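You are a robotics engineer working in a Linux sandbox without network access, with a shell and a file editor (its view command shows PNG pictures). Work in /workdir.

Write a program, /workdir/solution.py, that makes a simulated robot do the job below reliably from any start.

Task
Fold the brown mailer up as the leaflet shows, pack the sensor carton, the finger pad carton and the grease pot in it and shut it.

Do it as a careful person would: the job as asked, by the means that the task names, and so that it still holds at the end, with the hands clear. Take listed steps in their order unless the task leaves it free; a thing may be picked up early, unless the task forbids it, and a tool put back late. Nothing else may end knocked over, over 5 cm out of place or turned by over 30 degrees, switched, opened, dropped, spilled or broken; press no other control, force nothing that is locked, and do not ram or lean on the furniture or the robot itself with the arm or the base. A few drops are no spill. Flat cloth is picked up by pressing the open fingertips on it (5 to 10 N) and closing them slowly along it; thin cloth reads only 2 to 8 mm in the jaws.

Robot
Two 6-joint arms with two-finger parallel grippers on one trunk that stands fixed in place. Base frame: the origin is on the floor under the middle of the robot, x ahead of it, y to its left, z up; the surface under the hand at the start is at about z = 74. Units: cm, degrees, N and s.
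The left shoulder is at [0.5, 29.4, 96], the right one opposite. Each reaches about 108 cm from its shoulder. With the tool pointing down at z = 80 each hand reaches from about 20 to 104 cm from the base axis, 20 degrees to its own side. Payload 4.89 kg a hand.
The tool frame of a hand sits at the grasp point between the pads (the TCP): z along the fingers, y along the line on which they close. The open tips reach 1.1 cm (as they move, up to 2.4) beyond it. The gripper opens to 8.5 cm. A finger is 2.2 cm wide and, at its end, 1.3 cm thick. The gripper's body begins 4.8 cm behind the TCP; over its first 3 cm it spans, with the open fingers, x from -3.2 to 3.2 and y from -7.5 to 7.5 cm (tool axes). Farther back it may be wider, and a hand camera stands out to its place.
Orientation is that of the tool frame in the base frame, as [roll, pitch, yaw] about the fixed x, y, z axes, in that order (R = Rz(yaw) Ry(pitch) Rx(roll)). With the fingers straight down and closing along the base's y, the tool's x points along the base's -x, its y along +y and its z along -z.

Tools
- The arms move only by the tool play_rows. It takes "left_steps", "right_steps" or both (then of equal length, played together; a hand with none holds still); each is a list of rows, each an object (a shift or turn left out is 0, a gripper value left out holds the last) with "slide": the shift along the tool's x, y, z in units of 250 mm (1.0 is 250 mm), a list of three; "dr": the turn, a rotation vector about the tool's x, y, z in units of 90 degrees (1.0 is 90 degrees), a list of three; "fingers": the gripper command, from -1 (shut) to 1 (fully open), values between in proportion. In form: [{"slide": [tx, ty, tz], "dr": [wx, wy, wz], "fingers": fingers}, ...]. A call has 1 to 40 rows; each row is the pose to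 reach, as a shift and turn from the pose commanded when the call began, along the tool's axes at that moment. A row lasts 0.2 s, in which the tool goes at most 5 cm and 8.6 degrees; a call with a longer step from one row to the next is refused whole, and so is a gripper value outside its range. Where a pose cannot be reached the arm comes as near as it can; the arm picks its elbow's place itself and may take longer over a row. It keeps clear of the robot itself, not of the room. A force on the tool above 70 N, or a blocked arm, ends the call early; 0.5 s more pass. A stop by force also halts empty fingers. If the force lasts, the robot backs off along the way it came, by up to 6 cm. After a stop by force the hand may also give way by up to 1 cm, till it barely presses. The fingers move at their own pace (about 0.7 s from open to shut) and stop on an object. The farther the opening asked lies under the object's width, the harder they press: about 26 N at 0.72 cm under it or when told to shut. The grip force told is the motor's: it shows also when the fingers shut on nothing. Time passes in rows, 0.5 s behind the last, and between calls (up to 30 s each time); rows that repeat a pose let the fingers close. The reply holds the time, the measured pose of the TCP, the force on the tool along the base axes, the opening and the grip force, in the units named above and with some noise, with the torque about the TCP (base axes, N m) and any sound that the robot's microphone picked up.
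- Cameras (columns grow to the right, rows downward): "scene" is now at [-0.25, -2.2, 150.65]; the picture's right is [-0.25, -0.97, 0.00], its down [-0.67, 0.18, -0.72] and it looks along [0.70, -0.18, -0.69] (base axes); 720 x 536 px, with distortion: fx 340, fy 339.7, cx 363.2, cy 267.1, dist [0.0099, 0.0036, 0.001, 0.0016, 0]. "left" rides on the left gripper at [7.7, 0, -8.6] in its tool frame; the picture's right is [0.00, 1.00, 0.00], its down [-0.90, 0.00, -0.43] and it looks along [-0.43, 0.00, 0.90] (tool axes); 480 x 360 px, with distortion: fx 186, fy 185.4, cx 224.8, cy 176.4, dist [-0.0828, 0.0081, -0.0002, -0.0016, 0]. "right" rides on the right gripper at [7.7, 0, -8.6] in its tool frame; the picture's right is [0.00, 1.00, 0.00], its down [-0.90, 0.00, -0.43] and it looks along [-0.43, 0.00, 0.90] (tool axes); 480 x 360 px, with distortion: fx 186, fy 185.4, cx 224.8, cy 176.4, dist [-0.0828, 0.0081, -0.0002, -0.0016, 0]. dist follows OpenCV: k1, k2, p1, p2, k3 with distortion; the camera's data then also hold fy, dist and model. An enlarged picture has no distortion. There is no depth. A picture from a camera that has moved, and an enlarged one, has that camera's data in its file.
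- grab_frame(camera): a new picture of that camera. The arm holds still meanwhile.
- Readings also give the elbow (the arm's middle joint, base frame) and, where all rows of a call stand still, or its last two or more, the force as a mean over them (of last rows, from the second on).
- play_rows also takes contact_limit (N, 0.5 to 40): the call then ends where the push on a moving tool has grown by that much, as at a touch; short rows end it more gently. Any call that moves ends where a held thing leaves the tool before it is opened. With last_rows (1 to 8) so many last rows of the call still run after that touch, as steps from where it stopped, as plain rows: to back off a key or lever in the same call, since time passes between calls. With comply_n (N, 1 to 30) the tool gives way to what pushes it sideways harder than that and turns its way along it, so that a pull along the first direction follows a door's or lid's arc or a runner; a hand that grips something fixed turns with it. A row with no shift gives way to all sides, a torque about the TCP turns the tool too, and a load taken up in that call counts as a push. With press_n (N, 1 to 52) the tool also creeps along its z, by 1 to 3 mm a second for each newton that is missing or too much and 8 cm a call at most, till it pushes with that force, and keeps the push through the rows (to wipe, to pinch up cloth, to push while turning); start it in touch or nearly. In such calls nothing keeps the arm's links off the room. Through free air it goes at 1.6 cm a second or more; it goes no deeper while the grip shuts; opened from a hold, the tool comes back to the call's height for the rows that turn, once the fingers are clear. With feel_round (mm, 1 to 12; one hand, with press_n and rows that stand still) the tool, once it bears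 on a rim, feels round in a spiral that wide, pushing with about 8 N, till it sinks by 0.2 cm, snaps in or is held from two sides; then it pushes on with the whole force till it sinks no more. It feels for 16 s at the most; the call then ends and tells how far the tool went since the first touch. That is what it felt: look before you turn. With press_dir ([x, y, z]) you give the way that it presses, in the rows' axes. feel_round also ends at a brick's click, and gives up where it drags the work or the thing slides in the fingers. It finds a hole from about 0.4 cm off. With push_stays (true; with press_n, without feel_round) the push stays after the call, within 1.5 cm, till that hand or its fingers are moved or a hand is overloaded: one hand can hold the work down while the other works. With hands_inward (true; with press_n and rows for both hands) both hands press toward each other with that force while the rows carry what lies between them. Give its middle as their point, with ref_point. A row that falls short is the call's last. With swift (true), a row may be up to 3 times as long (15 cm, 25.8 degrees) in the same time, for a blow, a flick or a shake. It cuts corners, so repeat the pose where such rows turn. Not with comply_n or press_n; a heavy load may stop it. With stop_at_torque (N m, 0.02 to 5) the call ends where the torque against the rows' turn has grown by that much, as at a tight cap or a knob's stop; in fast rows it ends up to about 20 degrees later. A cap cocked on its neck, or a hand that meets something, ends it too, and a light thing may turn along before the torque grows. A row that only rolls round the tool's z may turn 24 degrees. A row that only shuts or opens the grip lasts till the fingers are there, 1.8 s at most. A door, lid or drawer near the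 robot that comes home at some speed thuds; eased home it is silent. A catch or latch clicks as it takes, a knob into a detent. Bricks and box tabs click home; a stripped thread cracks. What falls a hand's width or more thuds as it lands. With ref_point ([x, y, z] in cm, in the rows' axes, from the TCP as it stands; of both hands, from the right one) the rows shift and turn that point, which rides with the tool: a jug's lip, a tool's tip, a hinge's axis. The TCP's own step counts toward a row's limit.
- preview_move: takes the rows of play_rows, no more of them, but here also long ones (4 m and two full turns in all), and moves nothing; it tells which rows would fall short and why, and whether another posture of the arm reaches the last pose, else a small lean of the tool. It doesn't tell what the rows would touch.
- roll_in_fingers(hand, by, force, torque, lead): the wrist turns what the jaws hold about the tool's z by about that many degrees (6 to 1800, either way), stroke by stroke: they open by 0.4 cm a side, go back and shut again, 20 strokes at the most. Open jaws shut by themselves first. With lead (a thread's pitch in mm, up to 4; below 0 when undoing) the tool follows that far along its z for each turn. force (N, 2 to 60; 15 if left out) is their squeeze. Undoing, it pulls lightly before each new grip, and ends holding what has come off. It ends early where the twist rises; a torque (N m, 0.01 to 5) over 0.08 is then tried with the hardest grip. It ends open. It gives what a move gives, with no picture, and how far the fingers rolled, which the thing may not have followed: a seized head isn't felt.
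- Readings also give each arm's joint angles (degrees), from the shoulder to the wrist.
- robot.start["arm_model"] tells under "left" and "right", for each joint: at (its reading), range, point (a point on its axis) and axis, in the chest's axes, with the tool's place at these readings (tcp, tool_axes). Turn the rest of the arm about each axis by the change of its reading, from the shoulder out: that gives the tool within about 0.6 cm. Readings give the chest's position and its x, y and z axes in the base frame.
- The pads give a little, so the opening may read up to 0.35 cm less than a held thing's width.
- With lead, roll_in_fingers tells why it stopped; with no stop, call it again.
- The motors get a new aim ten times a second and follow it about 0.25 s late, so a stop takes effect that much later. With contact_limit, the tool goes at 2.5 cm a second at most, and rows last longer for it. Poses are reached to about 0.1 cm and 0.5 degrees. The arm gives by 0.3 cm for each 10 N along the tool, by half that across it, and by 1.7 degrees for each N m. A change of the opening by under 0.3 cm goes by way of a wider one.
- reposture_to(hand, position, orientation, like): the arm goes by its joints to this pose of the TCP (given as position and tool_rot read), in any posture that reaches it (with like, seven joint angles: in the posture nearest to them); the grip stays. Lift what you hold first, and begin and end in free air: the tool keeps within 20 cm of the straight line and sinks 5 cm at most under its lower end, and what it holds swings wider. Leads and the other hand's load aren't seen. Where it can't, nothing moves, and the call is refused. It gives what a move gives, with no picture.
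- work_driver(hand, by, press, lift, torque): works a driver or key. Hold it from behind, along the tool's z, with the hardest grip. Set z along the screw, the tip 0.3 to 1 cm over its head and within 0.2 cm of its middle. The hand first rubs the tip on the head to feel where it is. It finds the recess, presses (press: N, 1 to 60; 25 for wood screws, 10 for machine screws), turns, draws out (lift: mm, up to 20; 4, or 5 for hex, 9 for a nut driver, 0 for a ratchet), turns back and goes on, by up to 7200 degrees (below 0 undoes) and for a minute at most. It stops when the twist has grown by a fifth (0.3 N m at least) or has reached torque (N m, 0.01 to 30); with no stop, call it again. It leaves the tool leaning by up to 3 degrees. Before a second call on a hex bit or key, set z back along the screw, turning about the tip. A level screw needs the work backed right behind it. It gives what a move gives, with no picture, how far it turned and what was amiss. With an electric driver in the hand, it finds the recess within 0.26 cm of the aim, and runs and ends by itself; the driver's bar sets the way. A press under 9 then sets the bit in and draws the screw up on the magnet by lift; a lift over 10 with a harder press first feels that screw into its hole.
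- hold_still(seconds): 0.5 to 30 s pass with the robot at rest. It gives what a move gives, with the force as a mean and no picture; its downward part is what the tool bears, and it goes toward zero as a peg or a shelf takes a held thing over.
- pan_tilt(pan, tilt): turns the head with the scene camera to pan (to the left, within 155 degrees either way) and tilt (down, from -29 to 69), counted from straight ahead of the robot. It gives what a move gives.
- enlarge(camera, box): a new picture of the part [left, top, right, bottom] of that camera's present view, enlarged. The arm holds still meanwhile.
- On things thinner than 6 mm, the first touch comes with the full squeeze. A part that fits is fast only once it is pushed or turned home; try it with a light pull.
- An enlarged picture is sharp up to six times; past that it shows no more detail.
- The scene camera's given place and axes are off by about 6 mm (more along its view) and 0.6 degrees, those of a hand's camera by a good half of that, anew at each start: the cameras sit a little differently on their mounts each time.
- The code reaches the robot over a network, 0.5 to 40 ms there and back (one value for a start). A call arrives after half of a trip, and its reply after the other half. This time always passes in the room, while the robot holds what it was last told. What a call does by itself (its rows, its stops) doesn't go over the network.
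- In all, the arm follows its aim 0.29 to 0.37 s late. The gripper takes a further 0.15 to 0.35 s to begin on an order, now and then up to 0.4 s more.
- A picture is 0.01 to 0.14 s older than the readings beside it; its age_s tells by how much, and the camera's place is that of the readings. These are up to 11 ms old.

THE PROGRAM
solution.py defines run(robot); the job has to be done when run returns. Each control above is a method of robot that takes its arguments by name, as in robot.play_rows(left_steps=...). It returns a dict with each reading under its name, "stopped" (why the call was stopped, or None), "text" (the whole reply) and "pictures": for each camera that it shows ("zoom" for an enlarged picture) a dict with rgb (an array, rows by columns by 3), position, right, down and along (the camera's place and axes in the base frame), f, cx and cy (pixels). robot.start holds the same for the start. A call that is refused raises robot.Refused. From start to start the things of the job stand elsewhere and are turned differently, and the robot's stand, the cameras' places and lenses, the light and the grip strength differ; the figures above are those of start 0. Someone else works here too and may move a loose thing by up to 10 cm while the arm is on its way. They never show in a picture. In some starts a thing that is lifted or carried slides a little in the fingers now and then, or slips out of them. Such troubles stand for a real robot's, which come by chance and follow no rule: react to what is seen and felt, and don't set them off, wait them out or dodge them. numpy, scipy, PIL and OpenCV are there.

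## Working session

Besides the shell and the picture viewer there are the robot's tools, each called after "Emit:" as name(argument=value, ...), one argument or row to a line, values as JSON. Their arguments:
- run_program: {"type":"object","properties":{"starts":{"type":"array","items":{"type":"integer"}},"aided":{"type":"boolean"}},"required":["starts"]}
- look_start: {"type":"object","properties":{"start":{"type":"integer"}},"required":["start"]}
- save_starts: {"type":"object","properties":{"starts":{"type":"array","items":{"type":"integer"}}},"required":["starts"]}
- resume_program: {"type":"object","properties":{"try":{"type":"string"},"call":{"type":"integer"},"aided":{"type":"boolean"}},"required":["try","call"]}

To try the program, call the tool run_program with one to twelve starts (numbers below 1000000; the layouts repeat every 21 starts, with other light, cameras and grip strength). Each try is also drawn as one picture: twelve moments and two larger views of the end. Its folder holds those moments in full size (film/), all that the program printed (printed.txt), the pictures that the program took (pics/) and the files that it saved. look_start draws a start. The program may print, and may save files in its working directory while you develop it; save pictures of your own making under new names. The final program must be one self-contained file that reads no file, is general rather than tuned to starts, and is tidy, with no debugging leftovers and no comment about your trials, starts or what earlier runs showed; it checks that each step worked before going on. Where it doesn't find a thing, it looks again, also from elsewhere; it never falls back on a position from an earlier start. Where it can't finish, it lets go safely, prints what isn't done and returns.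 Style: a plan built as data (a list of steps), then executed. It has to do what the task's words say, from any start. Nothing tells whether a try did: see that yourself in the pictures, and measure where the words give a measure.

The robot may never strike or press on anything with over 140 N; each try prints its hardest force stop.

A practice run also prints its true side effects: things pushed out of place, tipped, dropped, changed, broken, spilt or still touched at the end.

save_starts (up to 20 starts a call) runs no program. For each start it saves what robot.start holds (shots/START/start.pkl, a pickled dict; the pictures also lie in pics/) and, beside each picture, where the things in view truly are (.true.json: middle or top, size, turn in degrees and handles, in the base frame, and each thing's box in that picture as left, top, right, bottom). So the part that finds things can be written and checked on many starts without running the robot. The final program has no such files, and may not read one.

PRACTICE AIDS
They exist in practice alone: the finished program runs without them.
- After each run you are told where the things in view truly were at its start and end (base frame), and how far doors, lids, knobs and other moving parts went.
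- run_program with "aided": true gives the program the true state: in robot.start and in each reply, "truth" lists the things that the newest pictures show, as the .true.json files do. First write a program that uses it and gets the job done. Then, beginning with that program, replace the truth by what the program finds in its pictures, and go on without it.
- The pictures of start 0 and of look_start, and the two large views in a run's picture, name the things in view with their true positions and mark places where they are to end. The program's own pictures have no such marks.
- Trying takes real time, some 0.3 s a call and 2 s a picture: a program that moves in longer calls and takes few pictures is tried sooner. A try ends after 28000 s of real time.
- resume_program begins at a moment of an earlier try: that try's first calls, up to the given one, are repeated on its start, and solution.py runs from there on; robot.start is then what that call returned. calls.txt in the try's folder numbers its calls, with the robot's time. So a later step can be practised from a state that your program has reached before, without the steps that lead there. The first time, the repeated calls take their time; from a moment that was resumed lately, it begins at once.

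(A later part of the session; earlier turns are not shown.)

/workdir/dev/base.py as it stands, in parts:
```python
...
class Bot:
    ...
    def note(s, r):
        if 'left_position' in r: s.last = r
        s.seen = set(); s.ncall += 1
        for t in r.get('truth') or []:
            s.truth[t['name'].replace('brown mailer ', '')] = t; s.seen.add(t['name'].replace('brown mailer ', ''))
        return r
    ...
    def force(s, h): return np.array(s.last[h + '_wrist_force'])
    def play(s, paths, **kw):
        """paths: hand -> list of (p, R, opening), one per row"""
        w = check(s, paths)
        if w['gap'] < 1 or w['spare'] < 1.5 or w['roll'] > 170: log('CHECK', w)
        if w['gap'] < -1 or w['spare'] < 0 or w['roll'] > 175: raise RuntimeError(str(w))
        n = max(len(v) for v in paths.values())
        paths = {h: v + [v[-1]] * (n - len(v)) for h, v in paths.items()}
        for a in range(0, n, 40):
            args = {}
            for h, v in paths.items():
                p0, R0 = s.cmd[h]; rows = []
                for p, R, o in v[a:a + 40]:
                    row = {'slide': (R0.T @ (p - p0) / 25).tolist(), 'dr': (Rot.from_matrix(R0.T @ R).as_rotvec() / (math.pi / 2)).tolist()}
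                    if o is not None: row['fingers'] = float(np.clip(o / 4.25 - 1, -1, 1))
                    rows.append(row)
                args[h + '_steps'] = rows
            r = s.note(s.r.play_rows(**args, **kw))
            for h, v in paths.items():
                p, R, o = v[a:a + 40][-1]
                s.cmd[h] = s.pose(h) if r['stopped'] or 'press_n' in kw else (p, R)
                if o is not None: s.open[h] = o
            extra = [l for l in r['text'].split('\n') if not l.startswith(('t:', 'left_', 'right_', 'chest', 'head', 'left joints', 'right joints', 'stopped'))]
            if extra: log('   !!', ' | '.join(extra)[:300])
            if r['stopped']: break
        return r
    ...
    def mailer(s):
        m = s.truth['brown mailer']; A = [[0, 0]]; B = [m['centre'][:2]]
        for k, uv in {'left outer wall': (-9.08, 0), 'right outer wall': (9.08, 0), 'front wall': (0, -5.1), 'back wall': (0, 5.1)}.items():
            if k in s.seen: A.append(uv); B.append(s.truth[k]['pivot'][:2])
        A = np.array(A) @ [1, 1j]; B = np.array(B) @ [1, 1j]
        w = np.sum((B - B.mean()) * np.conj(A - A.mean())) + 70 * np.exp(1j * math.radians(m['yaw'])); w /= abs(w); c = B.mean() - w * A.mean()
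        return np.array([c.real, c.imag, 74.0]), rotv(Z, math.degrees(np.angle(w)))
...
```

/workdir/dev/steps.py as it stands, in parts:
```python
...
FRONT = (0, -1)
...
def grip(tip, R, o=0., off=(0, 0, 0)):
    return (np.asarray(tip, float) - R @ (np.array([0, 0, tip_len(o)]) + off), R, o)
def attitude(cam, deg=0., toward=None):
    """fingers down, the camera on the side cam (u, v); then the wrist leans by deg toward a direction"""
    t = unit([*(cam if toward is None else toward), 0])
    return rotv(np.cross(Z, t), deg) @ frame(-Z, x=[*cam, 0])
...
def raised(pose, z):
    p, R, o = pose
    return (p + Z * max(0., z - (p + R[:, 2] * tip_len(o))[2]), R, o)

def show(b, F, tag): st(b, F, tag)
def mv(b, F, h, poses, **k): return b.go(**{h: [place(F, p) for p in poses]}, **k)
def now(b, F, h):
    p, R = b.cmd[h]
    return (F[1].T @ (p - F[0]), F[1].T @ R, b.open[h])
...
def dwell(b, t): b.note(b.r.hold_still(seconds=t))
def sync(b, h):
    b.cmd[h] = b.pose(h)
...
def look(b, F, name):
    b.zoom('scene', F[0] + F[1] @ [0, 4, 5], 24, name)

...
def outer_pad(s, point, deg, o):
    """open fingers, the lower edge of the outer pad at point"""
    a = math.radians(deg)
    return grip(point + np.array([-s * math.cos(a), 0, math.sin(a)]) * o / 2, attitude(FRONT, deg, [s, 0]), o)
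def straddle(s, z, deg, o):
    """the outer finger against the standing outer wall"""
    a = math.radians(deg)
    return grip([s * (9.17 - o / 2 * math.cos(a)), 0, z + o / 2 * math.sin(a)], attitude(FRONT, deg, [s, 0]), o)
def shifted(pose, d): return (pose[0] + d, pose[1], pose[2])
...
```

View /workdir/m0.png

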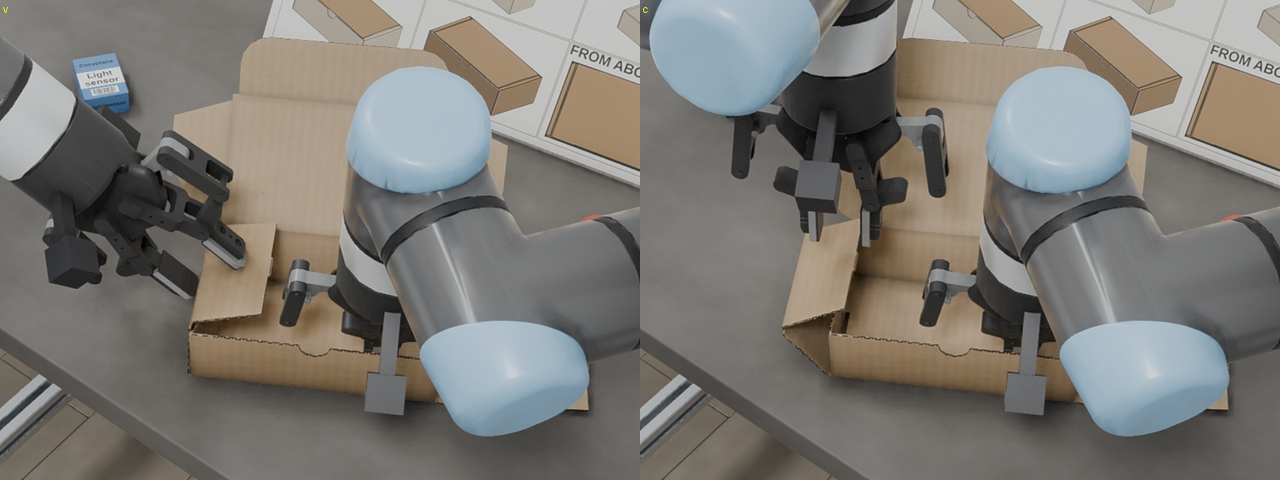

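```bash
cd /workdir && cat > dev/e8.py <<'E'
def run(robot):
    b=Bot(robot); b.note(robot.grab_frame(camera='scene')); F=b.mailer(); s=-1; w='left'; R=attitude(FRONT)
    b.open['left']=1.2
    def G(u,z,o,deg=0,tag='',**k):
        mv(b,F,w,[grip([s*u,1,z],attitude(FRONT,deg,[s,0]),o)],v=.3,w=3,hold=4); show(b,F,f"{tag} u{u} z{z} o{o} d{deg} -> op {b.last['left_opening']} {b.last['left_finger_force']}")
    G(8.8,3.2,1.2); G(8.8,3.2,0); G(8.8,2.2,0); G(8.8,1.2,0); G(8.8,1.2,1.0)
    G(8.8,4.,1.0); G(8.8,4.,.4); G(8.8,3.,.4); G(8.8,2,.4);G(8.8,1,.4); G(8.8,1,1.0)
E
./mk dev/base.py dev/kin.py dev/model.py dev/steps.py dev/e8.py; tail -6 runs/023_start10/calls.txt; sed -i "s/'stopped'))\]/'stopped'))]/" dev/base.py; grep -rn "sound\|click\|thud" runs/023_start10/log.txt | head
```

```text
118 303.6 s play_rows
119 304.7 s play_rows
120 306.5 s play_rows
121 309.4 s play_rows
122 310.8 s play_rows
123 310.8 s enlarge
```

Emit:
resume_program(
  try="023_start10",
  call=119,
  aided=true,
)

```text
start 10: the program ran to its end; ended at 332 s after 12 calls; force stops 0; side effects: spares box is still touched; spares box left inner is still touched; picture: runs/024_start10/film.png
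truly, at the start (base frame, cm): brown mailer middle [66.2, -15.5, 74.1], turned -122.0 degrees; sensor carton middle [94.8, -1.0, 75.1], turned -81.0 degrees; brown mailer inside top [66.5, -15.7, 74.2], turned -122.0 degrees; finger pad carton middle [87.6, 19.1, 75.0], turned 163.0 degrees; grease pot middle [69.8, -39.6, 75.2], turned -21.0 degrees; brown mailer right inner wall middle [57.0, -30.2, 74.1], turned to -0.0 degrees (shut 90.0, open 0.0); brown mailer right wall top middle [58.5, -27.8, 74.1], turned to -0.0 degrees (shut 90.0, open 0.0); brown mailer right outer wall middle [60.0, -25.4, 74.1], turned to -0.0 degrees (shut 90.0, open 0.0); brown mailer right back ear middle [66.7, -28.9, 74.1], turned to 0.0 degrees (shut 90.0, open 0.0); brown mailer right front ear middle [53.9, -20.9, 74.1], turned to -0.0 degrees (shut 90.0, open 0.0); brown mailer right lid wing middle [73.9, -32.3, 74.1], turned to 0.0 degrees (shut 90.0, open 0.0); brown mailer back wall middle [72.7, -19.6, 74.1], turned to -0.0 degrees (shut 90.0, open 0.0); brown mailer front wall middle [59.7, -11.4, 74.1], turned to 0.0 degrees (shut 90.0, open 0.0); brown mailer lid middle [79.1, -23.6, 74.1], turned to -0.0 degrees (shut 90.0, open 0.0); brown mailer left front ear middle [65.6, -2.2, 74.1], turned to -0.0 degrees (shut 90.0, open 0.0); brown mailer tuck flap middle [85.3, -27.5, 74.1], turned to -0.0 degrees (shut 90.0, open 0.0)
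truly, at the end (base frame, cm): brown mailer middle [63.8, -15.9, 74.1], turned -105.0 degrees; brown mailer inside top [64.2, -16.0, 74.2], turned -105.0 degrees; finger pad carton middle [87.6, 19.1, 75.0], turned 163.0 degrees; grease pot middle [69.8, -39.6, 75.2], turned -21.0 degrees; brown mailer left inner wall middle [66.0, -7.6, 77.1], turned to 125.7 degrees (shut 90.0, open 0.0); brown mailer left outer wall middle [66.2, -7.2, 76.7], turned to 90.5 degrees (shut 90.0, open 0.0); brown mailer left wall top middle [66.1, -7.4, 79.5], turned to 52.4 degrees (shut 90.0, open 0.0); brown mailer left back ear middle [69.1, -8.2, 76.7], turned to 89.9 degrees (shut 90.0, open 0.0); brown mailer left front ear middle [63.1, -6.6, 76.7], turned to 90.0 degrees (shut 90.0, open 0.0); brown mailer right front ear middle [58.5, -23.6, 76.7], turned to 91.9 degrees (shut 90.0, open 0.0); brown mailer front wall middle [58.7, -14.5, 76.7], turned to 85.0 degrees (shut 90.0, open 0.0); brown mailer right back ear middle [64.5, -25.2, 76.7], turned to 91.3 degrees (shut 90.0, open 0.0); brown mailer right outer wall middle [60.8, -27.2, 74.1], turned to 1.1 degrees (shut 90.0, open 0.0); brown mailer back wall middle [69.0, -17.3, 76.7], turned to 84.6 degrees (shut 90.0, open 0.0); brown mailer left lid wing middle [75.2, -8.5, 83.0], turned to 0.1 degrees (shut 90.0, open 0.0); brown mailer right wall top middle [60.0, -29.9, 74.2], turned to 1.1 degrees (shut 90.0, open 0.0)
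truly, parts that move: brown mailer right inner wall turns from 90 (shut) to 0 (open) degrees: -0 at the start, -0 to 0.2 on the way, 0.2 at the end; brown mailer right wall top turns from 90 (shut) to 0 (open) degrees: -0 at the start, -0 to 1.3 on the way, 1.1 at the end; brown mailer right outer wall turns from 90 (shut) to 0 (open) degrees: -0 at the start, -0 to 2.6 on the way, 1.1 at the end; brown mailer right back ear turns from 90 (shut) to 0 (open) degrees: 0 at the start, 0 to 91.4 on the way, 91.3 at the end; brown mailer right front ear turns from 90 (shut) to 0 (open) degrees: -0 at the start, -0 to 92 on the way, 91.9 at the end; brown mailer right lid wing turns from 90 (shut) to 0 (open) degrees: 0 at the start, 0 to 0.1 on the way, 0.1 at the end; brown mailer back wall turns from 90 (shut) to 0 (open) degrees: -0 at the start, -0 to 84.7 on the way, 84.6 at the end; brown mailer front wall turns from 90 (shut) to 0 (open) degrees: 0 at the start, 0 to 85.1 on the way, 85 at the end
```

```bash
cd /workdir && ./lg
```

```text
/workdir/runs/024_start10
#2 308s  u8.8 z3.2 o1.2 d0 -> op 1.29 1.8 l:[-8.84 0.92 3.29] F[3.8 -0.2 -1.4] r:[4.71 -1.45 0.41] F[-1.0 -0.3 40.8] BW=84 FW=85 LBE=90 LFE=90 LIW=132 LOW=90 LWT=35 RBE=91 RFE=92 M=[63.8, -15.9, 74.1] -105.0 t0
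#3 310s  u8.8 z3.2 o0 d0 -> op 0.6 29.2 LIW=128 LWT=52
#4 312s  u8.8 z2.2 o0 d0 -> op 0.6 28.7 l:[-8.85 0.93 3.28] F[-2.3 -7.6 20.3] LIW=126
#5 314s  u8.8 z1.2 o0 d0 -> op 0.6 28.8 l:[-8.83 0.96 3.25] F[-1.9 -12.2 39.1] LIW=124 LWT=55
#6 317s  u8.8 z1.2 o1.0 d0 -> op 1.05 0.5 l:[-8.92 0.98 1.32] F[0.9 -0.4 -0.7] LIW=126 LWT=52
#7 320s  u8.8 z4.0 o1.0 d0 -> op 1.05 1.0 l:[-8.86 1.09 4.10] F[3.0 -0.0 -1.2] LIW=128 LWT=38
#8 322s  u8.8 z4.0 o0.4 d0 -> op 0.68 9.6 r:[4.70 -1.44 0.40] F[-1.1 -0.4 43.5] LWT=44
#9 324s  u8.8 z3.0 o0.4 d0 -> op 0.61 7.5 l:[-8.85 1.14 3.83] F[1.3 -1.1 12.0] LIW=124 LWT=55
#10 327s  u8.8 z2 o0.4 d0 -> op 0.62 7.9 l:[-8.85 1.20 2.91] F[2.4 -0.1 11.1]
#11 329s  u8.8 z1 o0.4 d0 -> op 0.62 8.1 l:[-8.86 1.21 1.88] F[0.3 0.7 12.3] LWT=57
#12 332s  u8.8 z1 o1.0 d0 -> op 0.94 1.3 l:[-8.93 0.98 1.11] F[1.2 0.6 -0.2] LIW=126 LWT=52
```

```bash
cd /workdir
cat > dev/e8.py <<'E'
def run(robot):
    b=Bot(robot); b.note(robot.grab_frame(camera='scene')); F=b.mailer(); s=-1; w='left'; R=attitude(FRONT)
    b.open['left']=5.
    D = lambda a: np.array([s * math.cos(math.radians(a)), 0, math.sin(math.radians(a))])
    def G(wall,inner,d,o=0.):
        return shifted(outer_pad(s,np.array([s*9.08,0,.075])+d*D(wall)+3.2*D(inner),90-inner,o),[0,-.5,0])
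    mv(b,F,w,[G(8,75,5.5,5.)],v=.8,hold=2); sync(b,w)
    mv(b,F,w,[G(8,75,5.5,o) for o in (4,3,2,1,0)],v=.8,hold=4); show(b,F,'pinched')
    for k in ((10,85,5.5),(12,95,5.4),(15,102,5.2),(20,108,5.0),(25,110,4.8),(25,110,4.6)):
        mv(b,F,w,[G(*k)],v=.5,w=4,hold=2); show(b,F,str(k))
        if np.linalg.norm(b.force(w))>25: break
    dwell(b,4)
    for k in ((45,110,5.0),(65,110,5.2),(85,112,5.4)):
        mv(b,F,w,[G(*k)],v=.8,w=4,hold=2); show(b,F,str(k))
E
./mk dev/base.py dev/kin.py dev/model.py dev/steps.py dev/e8.py
```

```text
(no output)
```

Emit:
resume_program(
  try="023_start10",
  call=98,
  aided=true,
)

```text
start 10: the program ran to its end; ended at 289 s after 13 calls; force stops 0; side effects: spares box is still touched; spares box left inner is still touched; picture: runs/025_start10/film.png
truly, at the start (base frame, cm): brown mailer middle [66.2, -15.5, 74.1], turned -122.0 degrees; sensor carton middle [94.8, -1.0, 75.1], turned -81.0 degrees; brown mailer inside top [66.5, -15.7, 74.2], turned -122.0 degrees; finger pad carton middle [87.6, 19.1, 75.0], turned 163.0 degrees; grease pot middle [69.8, -39.6, 75.2], turned -21.0 degrees; brown mailer right inner wall middle [57.0, -30.2, 74.1], turned to -0.0 degrees (shut 90.0, open 0.0); brown mailer right wall top middle [58.5, -27.8, 74.1], turned to -0.0 degrees (shut 90.0, open 0.0); brown mailer right outer wall middle [60.0, -25.4, 74.1], turned to -0.0 degrees (shut 90.0, open 0.0); brown mailer right back ear middle [66.7, -28.9, 74.1], turned to 0.0 degrees (shut 90.0, open 0.0); brown mailer right front ear middle [53.9, -20.9, 74.1], turned to -0.0 degrees (shut 90.0, open 0.0); brown mailer right lid wing middle [73.9, -32.3, 74.1], turned to 0.0 degrees (shut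 90.0, open 0.0); brown mailer back wall middle [72.7, -19.6, 74.1], turned to -0.0 degrees (shut 90.0, open 0.0); brown mailer front wall middle [59.7, -11.4, 74.1], turned to 0.0 degrees (shut 90.0, open 0.0); brown mailer lid middle [79.1, -23.6, 74.1], turned to -0.0 degrees (shut 90.0, open 0.0); brown mailer left front ear middle [65.6, -2.2, 74.1], turned to -0.0 degrees (shut 90.0, open 0.0); brown mailer tuck flap middle [85.3, -27.5, 74.1], turned to -0.0 degrees (shut 90.0, open 0.0)
truly, at the end (base frame, cm): brown mailer middle [63.8, -16.0, 74.1], turned -105.0 degrees; sensor carton middle [94.8, -1.0, 75.1], turned -81.0 degrees; brown mailer inside top [64.2, -16.1, 74.2], turned -105.0 degrees; finger pad carton middle [87.6, 19.1, 75.0], turned 163.0 degrees; grease pot middle [69.8, -39.6, 75.2], turned -21.0 degrees; brown mailer left inner wall middle [66.0, -7.8, 82.1], turned to 22.7 degrees (shut 90.0, open 0.0); brown mailer right front ear middle [58.5, -23.7, 76.7], turned to 92.0 degrees (shut 90.0, open 0.0); brown mailer left wall top middle [66.3, -6.8, 79.5], turned to 4.0 degrees (shut 90.0, open 0.0); brown mailer front wall middle [58.6, -14.6, 76.7], turned to 84.8 degrees (shut 90.0, open 0.0); brown mailer right back ear middle [64.6, -25.3, 76.8], turned to 91.4 degrees (shut 90.0, open 0.0); brown mailer right outer wall middle [60.7, -27.3, 74.1], turned to 0.1 degrees (shut 90.0, open 0.0); brown mailer left outer wall middle [66.2, -7.0, 76.7], turned to 85.4 degrees (shut 90.0, open 0.0); brown mailer left front ear middle [63.0, -6.9, 76.7], turned to 95.6 degrees (shut 90.0, open 0.0); brown mailer left back ear middle [69.1, -8.5, 76.8], turned to 93.9 degrees (shut 90.0, open 0.0); brown mailer back wall middle [69.0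, -17.4, 76.7], turned to 84.0 degrees (shut 90.0, open 0.0); brown mailer left lid wing middle [75.3, -8.6, 83.0], turned to 0.1 degrees (shut 90.0, open 0.0)
truly, parts that move: brown mailer right inner wall turns from 90 (shut) to 0 (open) degrees: -0 at the start, -0 to 0.2 on the way, 0.2 at the end; brown mailer right wall top turns from 90 (shut) to 0 (open) degrees: -0 at the start, -0 to 1.3 on the way, 1.2 at the end; brown mailer right outer wall turns from 90 (shut) to 0 (open) degrees: -0 at the start, -0 to 0.1 on the way, 0.1 at the end; brown mailer right back ear turns from 90 (shut) to 0 (open) degrees: 0 at the start, 0 to 91.4 on the way, 91.4 at the end; brown mailer right front ear turns from 90 (shut) to 0 (open) degrees: -0 at the start, -0 to 92 on the way, 92 at the end; brown mailer right lid wing turns from 90 (shut) to 0 (open) degrees: 0 at the start, 0 to 0.1 on the way, 0.1 at the end; brown mailer back wall turns from 90 (shut) to 0 (open) degrees: -0 at the start, -0 to 84 on the way, 84 at the end; brown mailer front wall turns from 90 (shut) to 0 (open) degrees: 0 at the start, 0 to 84.9 on the way, 84.8 at the end
```

```bash
cd /workdir && ./lg
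```

```text
/workdir/runs/025_start10
#3 271s pinched l:[-15.31 -0.46 3.99] F[2.5 -0.7 0.0] r:[4.73 -1.46 0.41] F[-0.3 0.4 40.9] BW=84 FW=85 LBE=94 LFE=96 LIW=51 LOW=12 LWT=12 RBE=91 RFE=92 M=[63.8, -15.9, 74.1] -105.0 t0
#4 272s (10, 85, 5.5) l:[-14.78 -0.44 4.31] F[2.4 -2.0 -1.6] LIW=58 LOW=15
#5 274s (12, 95, 5.4) l:[-14.21 -0.46 4.52] F[-3.4 0.3 0.0] LIW=66 LOW=17
#6 275s (15, 102, 5.2) l:[-13.69 -0.47 4.78] F[-6.7 -0.8 0.9] LIW=70 LOW=20 LWT=14
#7 277s (20, 108, 5.0) l:[-13.12 -0.45 5.21] F[-9.7 -3.5 3.9] LOW=26
#8 278s (25, 110, 4.8) l:[-12.83 -0.41 5.46] F[-10.8 -5.2 5.8] LOW=29
#9 279s (25, 110, 4.6) l:[-12.66 -0.42 5.35] F[-12.4 -4.2 6.9] LWT=17
#11 286s (45, 110, 5.0) l:[-11.72 -0.36 6.89] F[-4.7 -1.0 4.5] r:[4.78 -1.45 0.42] F[2.3 0.8 41.6] LIW=50 LOW=48 LWT=13
#12 287s (65, 110, 5.2) l:[-10.19 -0.40 7.87] F[-1.5 3.0 2.2] LIW=36 LOW=67 LWT=8
CHECK {'gap': 0.15464985396739994, 'spare': 9.373128610117433, 'roll': 23.591444196687338}
#13 289s (85, 112, 5.4) l:[-8.39 -0.44 8.28] F[-0.6 3.5 -1.4] LIW=23 LOW=85 LWT=4
```

```bash
cd /workdir && cat > dev/e8.py <<'E'
def run(robot):
    b=Bot(robot); b.note(robot.grab_frame(camera='scene')); F=b.mailer(); s=-1; w='left'; R=attitude(FRONT)
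    b.open['left']=3.; V = lambda pose, v: shifted(pose, [0, v, 0])
    def I(u,z,deg=8.):
        return grip([s*u,0,z],attitude([s,0],deg),0.,(-1.1,0,0))
    p=now(b,F,w)
    mv(b,F,w,[raised(I(16.5,6),12),I(16.5,6)],v=2.5,hold=1); show(b,F,'start')
    for k in ((12,5.9),(9.6,5.9),(9.0,5.9),(8.5,5.9),(8.1,5.8,4),(7.8,5.4,0),(7.8,5.,0)):
        mv(b,F,w,[I(*k)],v=.5,hold=2); show(b,F,str(k))
    dwell(b,6); show(b,F,'dwelt')
    mv(b,F,w,[I(7.8,6,0),I(10,7),I(15,8)],v=1.5,hold=1); show(b,F,'off')
    W = lambda d: V(shifted(straddle(s, 3.4, 45, 4.5), [s * d, 0, 0]), 1)
    mv(b, F, w, [W(9)], v=2.5, hold=1); show(b, F, 'V')
    for d in (4, 2.5, 1.2, 0):
        mv(b, F, w, [W(d)], v=.8, hold=2); show(b, F, f'V {d}')
    for k in ((3.2, 30, 4.3), (3., 15, 4.), (2.4, 0, 3.3), (2.1, 0, 2.2), (2., 0, 1.2)):
        mv(b, F, w, [V(straddle(s, *k), 1)], v=.6, w=5, hold=1); show(b, F, f'straddle {k}')
    mv(b, F, w, [grip([s * 8.84, 1, 2], R, 0.)], v=.6, hold=5); show(b, F, 'squeezed')
    mv(b, F, w, [grip([s * 8.84, 1, 2], R, 3.)], v=.6, hold=4); show(b, F, 'opened')
    mv(b, F, w, [grip([s * 8.84, 1, 9], R, 3.)], v=2); show(b, F, 'free'); look(b,F,'c')
E
./mk dev/base.py dev/kin.py dev/model.py dev/steps.py dev/e8.py
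```

```text
(no output)
```

Emit:
resume_program(
  try="023_start10",
  call=106,
  aided=true,
)

```text
start 10: the program ran to its end; ended at 333 s after 26 calls; force stops 0; side effects: spares box is still touched; picture: runs/026_start10/film.png
truly, at the start (base frame, cm): brown mailer middle [66.2, -15.5, 74.1], turned -122.0 degrees; sensor carton middle [94.8, -1.0, 75.1], turned -81.0 degrees; brown mailer inside top [66.5, -15.7, 74.2], turned -122.0 degrees; finger pad carton middle [87.6, 19.1, 75.0], turned 163.0 degrees; grease pot middle [69.8, -39.6, 75.2], turned -21.0 degrees; brown mailer right inner wall middle [57.0, -30.2, 74.1], turned to -0.0 degrees (shut 90.0, open 0.0); brown mailer right wall top middle [58.5, -27.8, 74.1], turned to -0.0 degrees (shut 90.0, open 0.0); brown mailer right outer wall middle [60.0, -25.4, 74.1], turned to -0.0 degrees (shut 90.0, open 0.0); brown mailer right back ear middle [66.7, -28.9, 74.1], turned to 0.0 degrees (shut 90.0, open 0.0); brown mailer right front ear middle [53.9, -20.9, 74.1], turned to -0.0 degrees (shut 90.0, open 0.0); brown mailer right lid wing middle [73.9, -32.3, 74.1], turned to 0.0 degrees (shut 90.0, open 0.0); brown mailer back wall middle [72.7, -19.6, 74.1], turned to -0.0 degrees (shut 90.0, open 0.0); brown mailer front wall middle [59.7, -11.4, 74.1], turned to 0.0 degrees (shut 90.0, open 0.0); brown mailer lid middle [79.1, -23.6, 74.1], turned to -0.0 degrees (shut 90.0, open 0.0); brown mailer left front ear middle [65.6, -2.2, 74.1], turned to -0.0 degrees (shut 90.0, open 0.0); brown mailer tuck flap middle [85.3, -27.5, 74.1], turned to -0.0 degrees (shut 90.0, open 0.0)
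truly, at the end (base frame, cm): brown mailer middle [63.9, -15.8, 74.1], turned -105.0 degrees; sensor carton middle [94.8, -1.0, 75.1], turned -81.0 degrees; brown mailer inside top [64.3, -15.9, 74.2], turned -105.0 degrees; finger pad carton middle [87.6, 19.1, 75.0], turned 163.0 degrees; grease pot middle [69.8, -39.6, 75.2], turned -21.0 degrees; brown mailer right front ear middle [58.1, -23.3, 77.0], turned to 91.9 degrees (shut 90.0, open 0.0); brown mailer left inner wall middle [65.8, -8.8, 80.0], turned to 2.6 degrees (shut 90.0, open 0.0); brown mailer front wall middle [58.3, -14.3, 76.6], turned to 74.4 degrees (shut 90.0, open 0.0); brown mailer left wall top middle [66.5, -6.2, 79.3], turned to 83.8 degrees (shut 90.0, open 0.0); brown mailer right back ear middle [65.4, -25.3, 77.2], turned to 91.3 degrees (shut 90.0, open 0.0); brown mailer right outer wall middle [60.8, -27.1, 74.1], turned to 1.0 degrees (shut 90.0, open 0.0); brown mailer left back ear middle [69.9, -8.7, 77.2], turned to 99.7 degrees (shut 90.0, open 0.0); brown mailer left outer wall middle [66.4, -6.5, 76.7], turned to 78.2 degrees (shut 90.0, open 0.0); brown mailer back wall middle [69.7, -17.4, 76.5], turned to 68.2 degrees (shut 90.0, open 0.0); brown mailer left front ear middle [62.5, -6.7, 77.0], turned to 100.4 degrees (shut 90.0, open 0.0); brown mailer right wall top middle [60.1, -29.8, 74.2], turned to 1.1 degrees (shut 90.0, open 0.0)
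truly, parts that move: brown mailer right inner wall turns from 90 (shut) to 0 (open) degrees: -0 at the start, -0 to -0 on the way, -0 at the end; brown mailer right wall top turns from 90 (shut) to 0 (open) degrees: -0 at the start, -0 to 1.2 on the way, 1.1 at the end; brown mailer right outer wall turns from 90 (shut) to 0 (open) degrees: -0 at the start, -0 to 2.6 on the way, 1 at the end; brown mailer right back ear turns from 90 (shut) to 0 (open) degrees: 0 at the start, 0 to 91.4 on the way, 91.3 at the end; brown mailer right front ear turns from 90 (shut) to 0 (open) degrees: -0 at the start, -0 to 92 on the way, 91.9 at the end; brown mailer right lid wing turns from 90 (shut) to 0 (open) degrees: 0 at the start, 0 to 0 on the way, 0 at the end; brown mailer back wall turns from 90 (shut) to 0 (open) degrees: -0 at the start, -0 to 84 on the way, 68.2 at the end; brown mailer front wall turns from 90 (shut) to 0 (open) degrees: 0 at the start, 0 to 84.9 on the way, 74.4 at the end
```

```bash
cd /workdir && ./lg
```

```text
/workdir/runs/026_start10
#2 290s start l:[-17.75 0.03 5.86] F[-0.4 0.4 0.4] r:[4.71 -1.45 0.41] F[-0.8 0.7 41.0] BW=84 FW=85 LBE=94 LFE=96 LIW=27 LOW=48 RBE=91 RFE=92 M=[63.8, -15.9, 74.1] -105.0 t0
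#3 293s (12, 5.9) l:[-13.51 -0.04 6.07] F[-3.8 -3.2 7.4] LIW=24 LOW=57
#4 295s (9.6, 5.9) l:[-10.92 0.02 6.77] F[-2.3 -5.0 19.5] LIW=5 LOW=86 LWT=-9
#5 297s (9.0, 5.9) l:[-10.14 0.02 6.79] F[-2.6 -6.6 20.4] LBE=119 LFE=123 LIW=-6 LOW=93 LWT=-6
#6 298s (8.5, 5.9) l:[-9.70 0.00 6.03] F[-1.0 -1.9 3.4] BW=70 FW=72 LBE=145 LFE=149 LIW=-41 LOW=115 LWT=-10
#7 299s (8.1, 5.8, 4) l:[-9.28 -0.01 5.97] F[-0.4 -0.4 2.8] BW=68 FW=70 LBE=152 LFE=156 LIW=-43 LOW=120
#8 301s (7.8, 5.4, 0) l:[-9.03 -0.02 5.69] F[-0.5 0.1 4.0] BW=65 FW=67 LBE=160 LFE=163 LIW=-51 LOW=126 LWT=-8
#9 302s (7.8, 5.0, 0) l:[-8.99 0.01 5.24] F[-0.8 -1.7 4.1] BW=62 FW=63 LBE=162 LIW=-62 LOW=131 LWT=-6
#10 308s dwelt BW=57 FW=59 LBE=156 LFE=159 LIW=-64
#11 311s off l:[-16.32 0.02 7.82] F[0.2 -0.8 -0.1] BW=68 FW=74 LBE=96 LFE=97 LIW=-30 LOW=76
#12 314s V l:[-16.71 0.93 5.05] F[-0.1 -0.2 0.1]
#13 316s V 4 l:[-11.77 0.99 5.03] F[0.7 -0.1 0.2] LFE=100 LIW=-26 LOW=93 LWT=2
#14 318s V 2.5 l:[-10.38 1.02 4.96] F[-0.5 0.9 -0.4] BW=70 LBE=119 LFE=128 LIW=-19 LOW=101 LWT=5
#15 319s V 1.2 l:[-9.02 0.96 5.00] F[-1.0 0.3 -0.7] LBE=136 LFE=143 LIW=-13 LOW=109 LWT=7
#16 321s V 0 l:[-7.72 0.98 4.93] F[-0.7 0.3 -0.3] FW=72 LBE=142 LFE=146 LIW=4 LOW=114
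#17 322s straddle (3.2, 30, 4.3) l:[-7.45 1.03 4.37] F[0.2 -0.9 3.0] BW=68 FW=70 LBE=145 LFE=148 LIW=30 LOW=117 LWT=11
#18 324s straddle (3.0, 15, 4.0) l:[-7.36 1.09 3.96] F[1.2 -1.2 8.6] FW=68 LBE=150 LFE=152 LIW=47 LOW=120 LWT=36
#19 326s straddle (2.4, 0, 3.3) l:[-7.12 1.09 4.29] F[8.6 -4.6 36.1] BW=72 FW=71 LBE=154 LFE=156
#20 327s straddle (2.1, 0, 2.2) l:[-6.78 1.10 4.37] F[29.3 -4.7 37.1] BW=70 LBE=152 LFE=154 LIW=45 LWT=38
#21 328s straddle (2.0, 0, 1.2) l:[-7.03 1.09 4.73] F[34.6 -5.9 48.0] r:[4.58 -1.42 0.41] F[-5.9 2.0 40.8] BW=63 FW=62 LBE=141 LFE=142 LIW=32 LOW=113 LWT=51
#22 330s squeezed l:[-7.58 1.12 5.14] F[24.6 -8.9 56.2] BW=57 FW=56 LBE=127 LFE=128 LIW=9 LOW=101 LWT=73
#23 332s opened l:[-8.32 1.13 3.61] F[9.1 -3.5 30.0] BW=66 FW=69 LBE=172 LFE=172 LIW=-35 LOW=113 LWT=154
#24 333s free l:[-8.99 1.05 9.04] F[-0.7 -0.1 0.4] BW=68 FW=74 LBE=100 LFE=100 LIW=3 LOW=78 LWT=84
```

```bash
cd /workdir
cat > dev/e8.py <<'E'
def run(robot):
    b=Bot(robot); b.note(robot.grab_frame(camera='scene')); F=b.mailer(); s=-1; w='left'; R=attitude(FRONT)
    b.open['left']=5.;  V = lambda pose, v: shifted(pose, [0, v, 0])
    D = lambda a: np.array([s * math.cos(math.radians(a)), 0, math.sin(math.radians(a))])
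    def G(wall,inner,d,o=0.,r=1.3):
        return shifted(outer_pad(s,np.array([s*9.08,0,.075])+d*D(wall)+r*D(inner),90-inner,o),[0,-.5,0])
    mv(b,F,w,[G(8,75,5.5,5.,3.2)],v=.8,hold=2); sync(b,w)
    mv(b,F,w,[G(8,75,5.5,3,2.),G(5,78,5.5,2),G(5,78,5.5,1),G(5,78,5.5,0)],v=.8,hold=4); show(b,F,'pinched')
    for k in ((20,95,5.5),(35,105,5.4),(38,108,5.0),(38,108,4.8),(38,108,4.6),(38,108,4.4),(38,108,4.2),(38,108,4.0)):
        mv(b,F,w,[G(*k)],v=.5,w=4,hold=2); show(b,F,str(k)+str(b.last['left_opening']))
        if np.linalg.norm(b.force(w))>35 or b.truth['left wall top']['now']>80: break
    dwell(b,6); show(b,F,'dwelt')
    for k in ((45,110,5.0),(65,110,5.3),(85,112,5.4)):
        mv(b,F,w,[G(*k)],v=.8,w=4,hold=2); show(b,F,str(k))
    dwell(b,4)
    mv(b, F, w, [G(70, 108,5.4), G(55, 102,5.4), G(55, 102,5.4, 3)], v=.8, hold=3); show(b, F, 'open')
    mv(b, F, w, [G(55, 102,5.4, 3,7)], v=2., hold=1); show(b, F, 'off')
    W = lambda d: V(shifted(straddle(s, 3.4, 45, 4.5), [s * d, 0, 0]), 1)
    mv(b, F, w, [raised(W(9),11),W(9)], v=2.5, hold=1); show(b, F, 'V')
    for d in (4, 2.5, 1.2, 0):
        mv(b, F, w, [W(d)], v=.8, hold=2); show(b, F, f'V {d}')
    for k in ((3.2, 30, 4.3), (3., 15, 4.), (2.4, 0, 3.3), (2.1, 0, 2.2), (2., 0, 1.2)):
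        mv(b, F, w, [V(straddle(s, *k), 1)], v=.6, w=5, hold=1); show(b, F, f'straddle {k}')
    mv(b, F, w, [grip([s * 8.84, 1, 2], R, 0.)], v=.6, hold=5); show(b, F, 'squeezed')
    mv(b, F, w, [grip([s * 8.84, 1, 2], R, 3.)], v=.6, hold=4); show(b, F, 'opened')
    mv(b, F, w, [grip([s * 8.84, 1, 9], R, 3.)], v=2); show(b, F, 'free'); look(b,F,'c')
E
./mk dev/base.py dev/kin.py dev/model.py dev/steps.py dev/e8.py
```

```text
(no output)
```

Emit:
resume_program(
  try="023_start10",
  call=98,
  aided=true,
)

```text
start 10: the program ran to its end; ended at 325 s after 32 calls; force stops 0; side effects: spares box is still touched; picture: runs/027_start10/film.png
truly, at the start (base frame, cm): brown mailer middle [66.2, -15.5, 74.1], turned -122.0 degrees; sensor carton middle [94.8, -1.0, 75.1], turned -81.0 degrees; brown mailer inside top [66.5, -15.7, 74.2], turned -122.0 degrees; finger pad carton middle [87.6, 19.1, 75.0], turned 163.0 degrees; grease pot middle [69.8, -39.6, 75.2], turned -21.0 degrees; brown mailer right inner wall middle [57.0, -30.2, 74.1], turned to -0.0 degrees (shut 90.0, open 0.0); brown mailer right wall top middle [58.5, -27.8, 74.1], turned to -0.0 degrees (shut 90.0, open 0.0); brown mailer right outer wall middle [60.0, -25.4, 74.1], turned to -0.0 degrees (shut 90.0, open 0.0); brown mailer right back ear middle [66.7, -28.9, 74.1], turned to 0.0 degrees (shut 90.0, open 0.0); brown mailer right front ear middle [53.9, -20.9, 74.1], turned to -0.0 degrees (shut 90.0, open 0.0); brown mailer right lid wing middle [73.9, -32.3, 74.1], turned to 0.0 degrees (shut 90.0, open 0.0); brown mailer back wall middle [72.7, -19.6, 74.1], turned to -0.0 degrees (shut 90.0, open 0.0); brown mailer front wall middle [59.7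, -11.4, 74.1], turned to 0.0 degrees (shut 90.0, open 0.0); brown mailer lid middle [79.1, -23.6, 74.1], turned to -0.0 degrees (shut 90.0, open 0.0); brown mailer left front ear middle [65.6, -2.2, 74.1], turned to -0.0 degrees (shut 90.0, open 0.0); brown mailer tuck flap middle [85.3, -27.5, 74.1], turned to -0.0 degrees (shut 90.0, open 0.0)
truly, at the end (base frame, cm): brown mailer middle [63.7, -16.0, 74.1], turned -105.0 degrees; sensor carton middle [94.8, -1.0, 75.1], turned -81.0 degrees; brown mailer inside top [64.1, -16.1, 74.2], turned -105.0 degrees; finger pad carton middle [87.6, 19.1, 75.0], turned 163.0 degrees; grease pot middle [69.8, -39.6, 75.2], turned -21.0 degrees; brown mailer right front ear middle [58.5, -23.7, 76.7], turned to 91.9 degrees (shut 90.0, open 0.0); brown mailer front wall middle [58.6, -14.7, 76.7], turned to 85.7 degrees (shut 90.0, open 0.0); brown mailer left wall top middle [66.0, -7.5, 79.3], turned to 89.1 degrees (shut 90.0, open 0.0); brown mailer right back ear middle [64.5, -25.3, 76.7], turned to 91.4 degrees (shut 90.0, open 0.0); brown mailer right outer wall middle [60.7, -27.3, 74.1], turned to 0.1 degrees (shut 90.0, open 0.0); brown mailer left lid wing middle [75.0, -8.5, 83.1], turned to 0.1 degrees (shut 90.0, open 0.0); brown mailer left inner wall middle [66.0, -7.7, 76.8], turned to 90.1 degrees (shut 90.0, open 0.0); brown mailer back wall middle [68.9, -17.4, 76.7], turned to 85.7 degrees (shut 90.0, open 0.0); brown mailer left outer wall middle [66.1, -7.2, 76.7], turned to 89.4 degrees (shut 90.0, open 0.0); brown mailer left back ear middle [69.0, -8.3, 76.7], turned to 89.4 degrees (shut 90.0, open 0.0); brown mailer left front ear middle [63.1, -6.7, 76.7], turned to 89.4 degrees (shut 90.0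, open 0.0)
truly, parts that move: brown mailer right inner wall turns from 90 (shut) to 0 (open) degrees: -0 at the start, -0 to -0 on the way, -0 at the end; brown mailer right wall top turns from 90 (shut) to 0 (open) degrees: -0 at the start, -0 to 1.2 on the way, 1.1 at the end; brown mailer right outer wall turns from 90 (shut) to 0 (open) degrees: -0 at the start, -0 to 0.1 on the way, 0.1 at the end; brown mailer right back ear turns from 90 (shut) to 0 (open) degrees: 0 at the start, 0 to 91.4 on the way, 91.4 at the end; brown mailer right front ear turns from 90 (shut) to 0 (open) degrees: -0 at the start, -0 to 92 on the way, 91.9 at the end; brown mailer right lid wing turns from 90 (shut) to 0 (open) degrees: 0 at the start, 0 to 0 on the way, 0 at the end; brown mailer back wall turns from 90 (shut) to 0 (open) degrees: -0 at the start, -0 to 85.7 on the way, 85.7 at the end; brown mailer front wall turns from 90 (shut) to 0 (open) degrees: 0 at the start, 0 to 85.7 on the way, 85.7 at the end
```

```bash
cd /workdir && ./lg
```

```text
/workdir/runs/027_start10
#3 271s pinched l:[-15.11 -0.39 2.12] F[-7.6 2.5 3.2] r:[4.74 -1.47 0.41] F[-0.1 0.4 41.0] BW=84 FW=85 LBE=94 LFE=96 LIW=78 RBE=91 RFE=92 M=[63.8, -15.9, 74.1] -105.0 t0
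#4 273s (20, 95, 5.5)0.2 l:[-14.35 -0.41 3.43] F[-6.0 2.9 0.3] LIW=75 LOW=12 LWT=8
#5 275s (35, 105, 5.4)0.2 l:[-13.51 -0.42 4.69] F[-7.4 1.8 2.3] LIW=71 LOW=27
#6 276s (38, 108, 5.0)0.2 l:[-13.15 -0.43 4.89] F[-14.0 -0.7 6.2] LOW=29 LWT=10
#7 277s (38, 108, 4.8)0.24 l:[-13.11 -0.42 4.82] F[-16.7 -0.7 8.2] LWT=12
#8 279s (38, 108, 4.6)0.4 l:[-13.01 -0.40 4.61] F[-17.7 -1.7 10.2] LIW=74 LOW=27 LWT=14
#9 280s (38, 108, 4.4)0.5 r:[4.80 -1.48 0.41] F[4.2 0.3 41.4]
#10 281s (38, 108, 4.2)0.34 l:[-12.63 -0.38 4.22] F[-15.1 -0.8 5.0] LIW=-4 LOW=20 LWT=98
#11 288s dwelt LIW=-44 LWT=133
#12 289s (45, 110, 5.0) l:[-12.32 -0.35 4.94] F[-5.7 1.4 2.9] LIW=-26 LOW=30 LWT=107
CHECK {'gap': 0.8326419555588196, 'spare': 11.491164770226703, 'roll': 20.94454882531973}
#13 291s (65, 110, 5.3) l:[-11.00 -0.39 6.34] F[-4.3 3.9 4.7] LIW=-34 LOW=51 LWT=94
CHECK {'gap': -0.37224775684949574, 'spare': 10.037204426459354, 'roll': 23.097952439894335}
#14 292s (85, 112, 5.4) l:[-9.16 -0.40 7.05] F[-2.7 0.6 9.2] LIW=-56 LOW=72 LWT=96
CHECK {'gap': 0.384522666991834, 'spare': 10.601403010937332, 'roll': 22.16942854513806}
#16 300s open l:[-10.32 -0.44 5.60] F[-0.0 0.1 0.0] LIW=-7 LOW=40 LWT=81
#17 301s off l:[-9.22 -0.54 11.03] F[0.7 0.2 -0.1] LWT=78
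#18 304s V l:[-16.55 1.05 5.16] F[0.4 0.5 -0.4]
#19 306s V 4 l:[-11.62 1.16 5.04] F[-0.9 0.2 -0.4] LIW=-3 LOW=49 LWT=87
#20 308s V 2.5 l:[-10.06 1.08 5.12] F[-0.1 0.4 0.1] LOW=54 LWT=92
#21 309s V 1.2 l:[-8.80 1.03 5.06] F[-0.1 -0.7 0.8] LIW=-1 LOW=67 LWT=89
#22 311s V 0 l:[-7.59 1.01 5.10] F[-1.0 0.0 -0.1] LIW=-6 LOW=85 LWT=79
#23 313s straddle (3.2, 30, 4.3) l:[-7.39 1.04 4.36] F[0.1 0.4 0.0] LIW=1 LWT=93
#24 315s straddle (3.0, 15, 4.0) l:[-7.24 1.05 3.69] F[-1.2 0.2 1.8] LBE=99 LIW=33 LOW=88 LWT=79
#25 316s straddle (2.4, 0, 3.3) l:[-7.43 1.07 2.45] F[-0.1 1.0 -0.3] LBE=90 LFE=90 LIW=39 LWT=97
#26 318s straddle (2.1, 0, 2.2) l:[-8.02 1.03 2.15] F[1.3 -1.2 -1.2] LIW=55
#27 319s straddle (2.0, 0, 1.2) l:[-8.31 1.04 2.13] F[4.7 0.1 2.4] BW=86 LIW=69 LWT=95
#28 321s squeezed l:[-8.72 1.07 2.18] F[2.7 -2.7 5.8] r:[4.84 -1.47 0.40] F[1.6 0.5 42.2] LIW=102 LOW=90 LWT=78
   !! heard: click
#29 324s opened l:[-8.76 1.06 2.14] F[0.3 -0.2 0.2] LIW=90 LWT=89
#30 325s free l:[-8.80 1.02 9.11] F[-0.2 0.6 -0.3]
```

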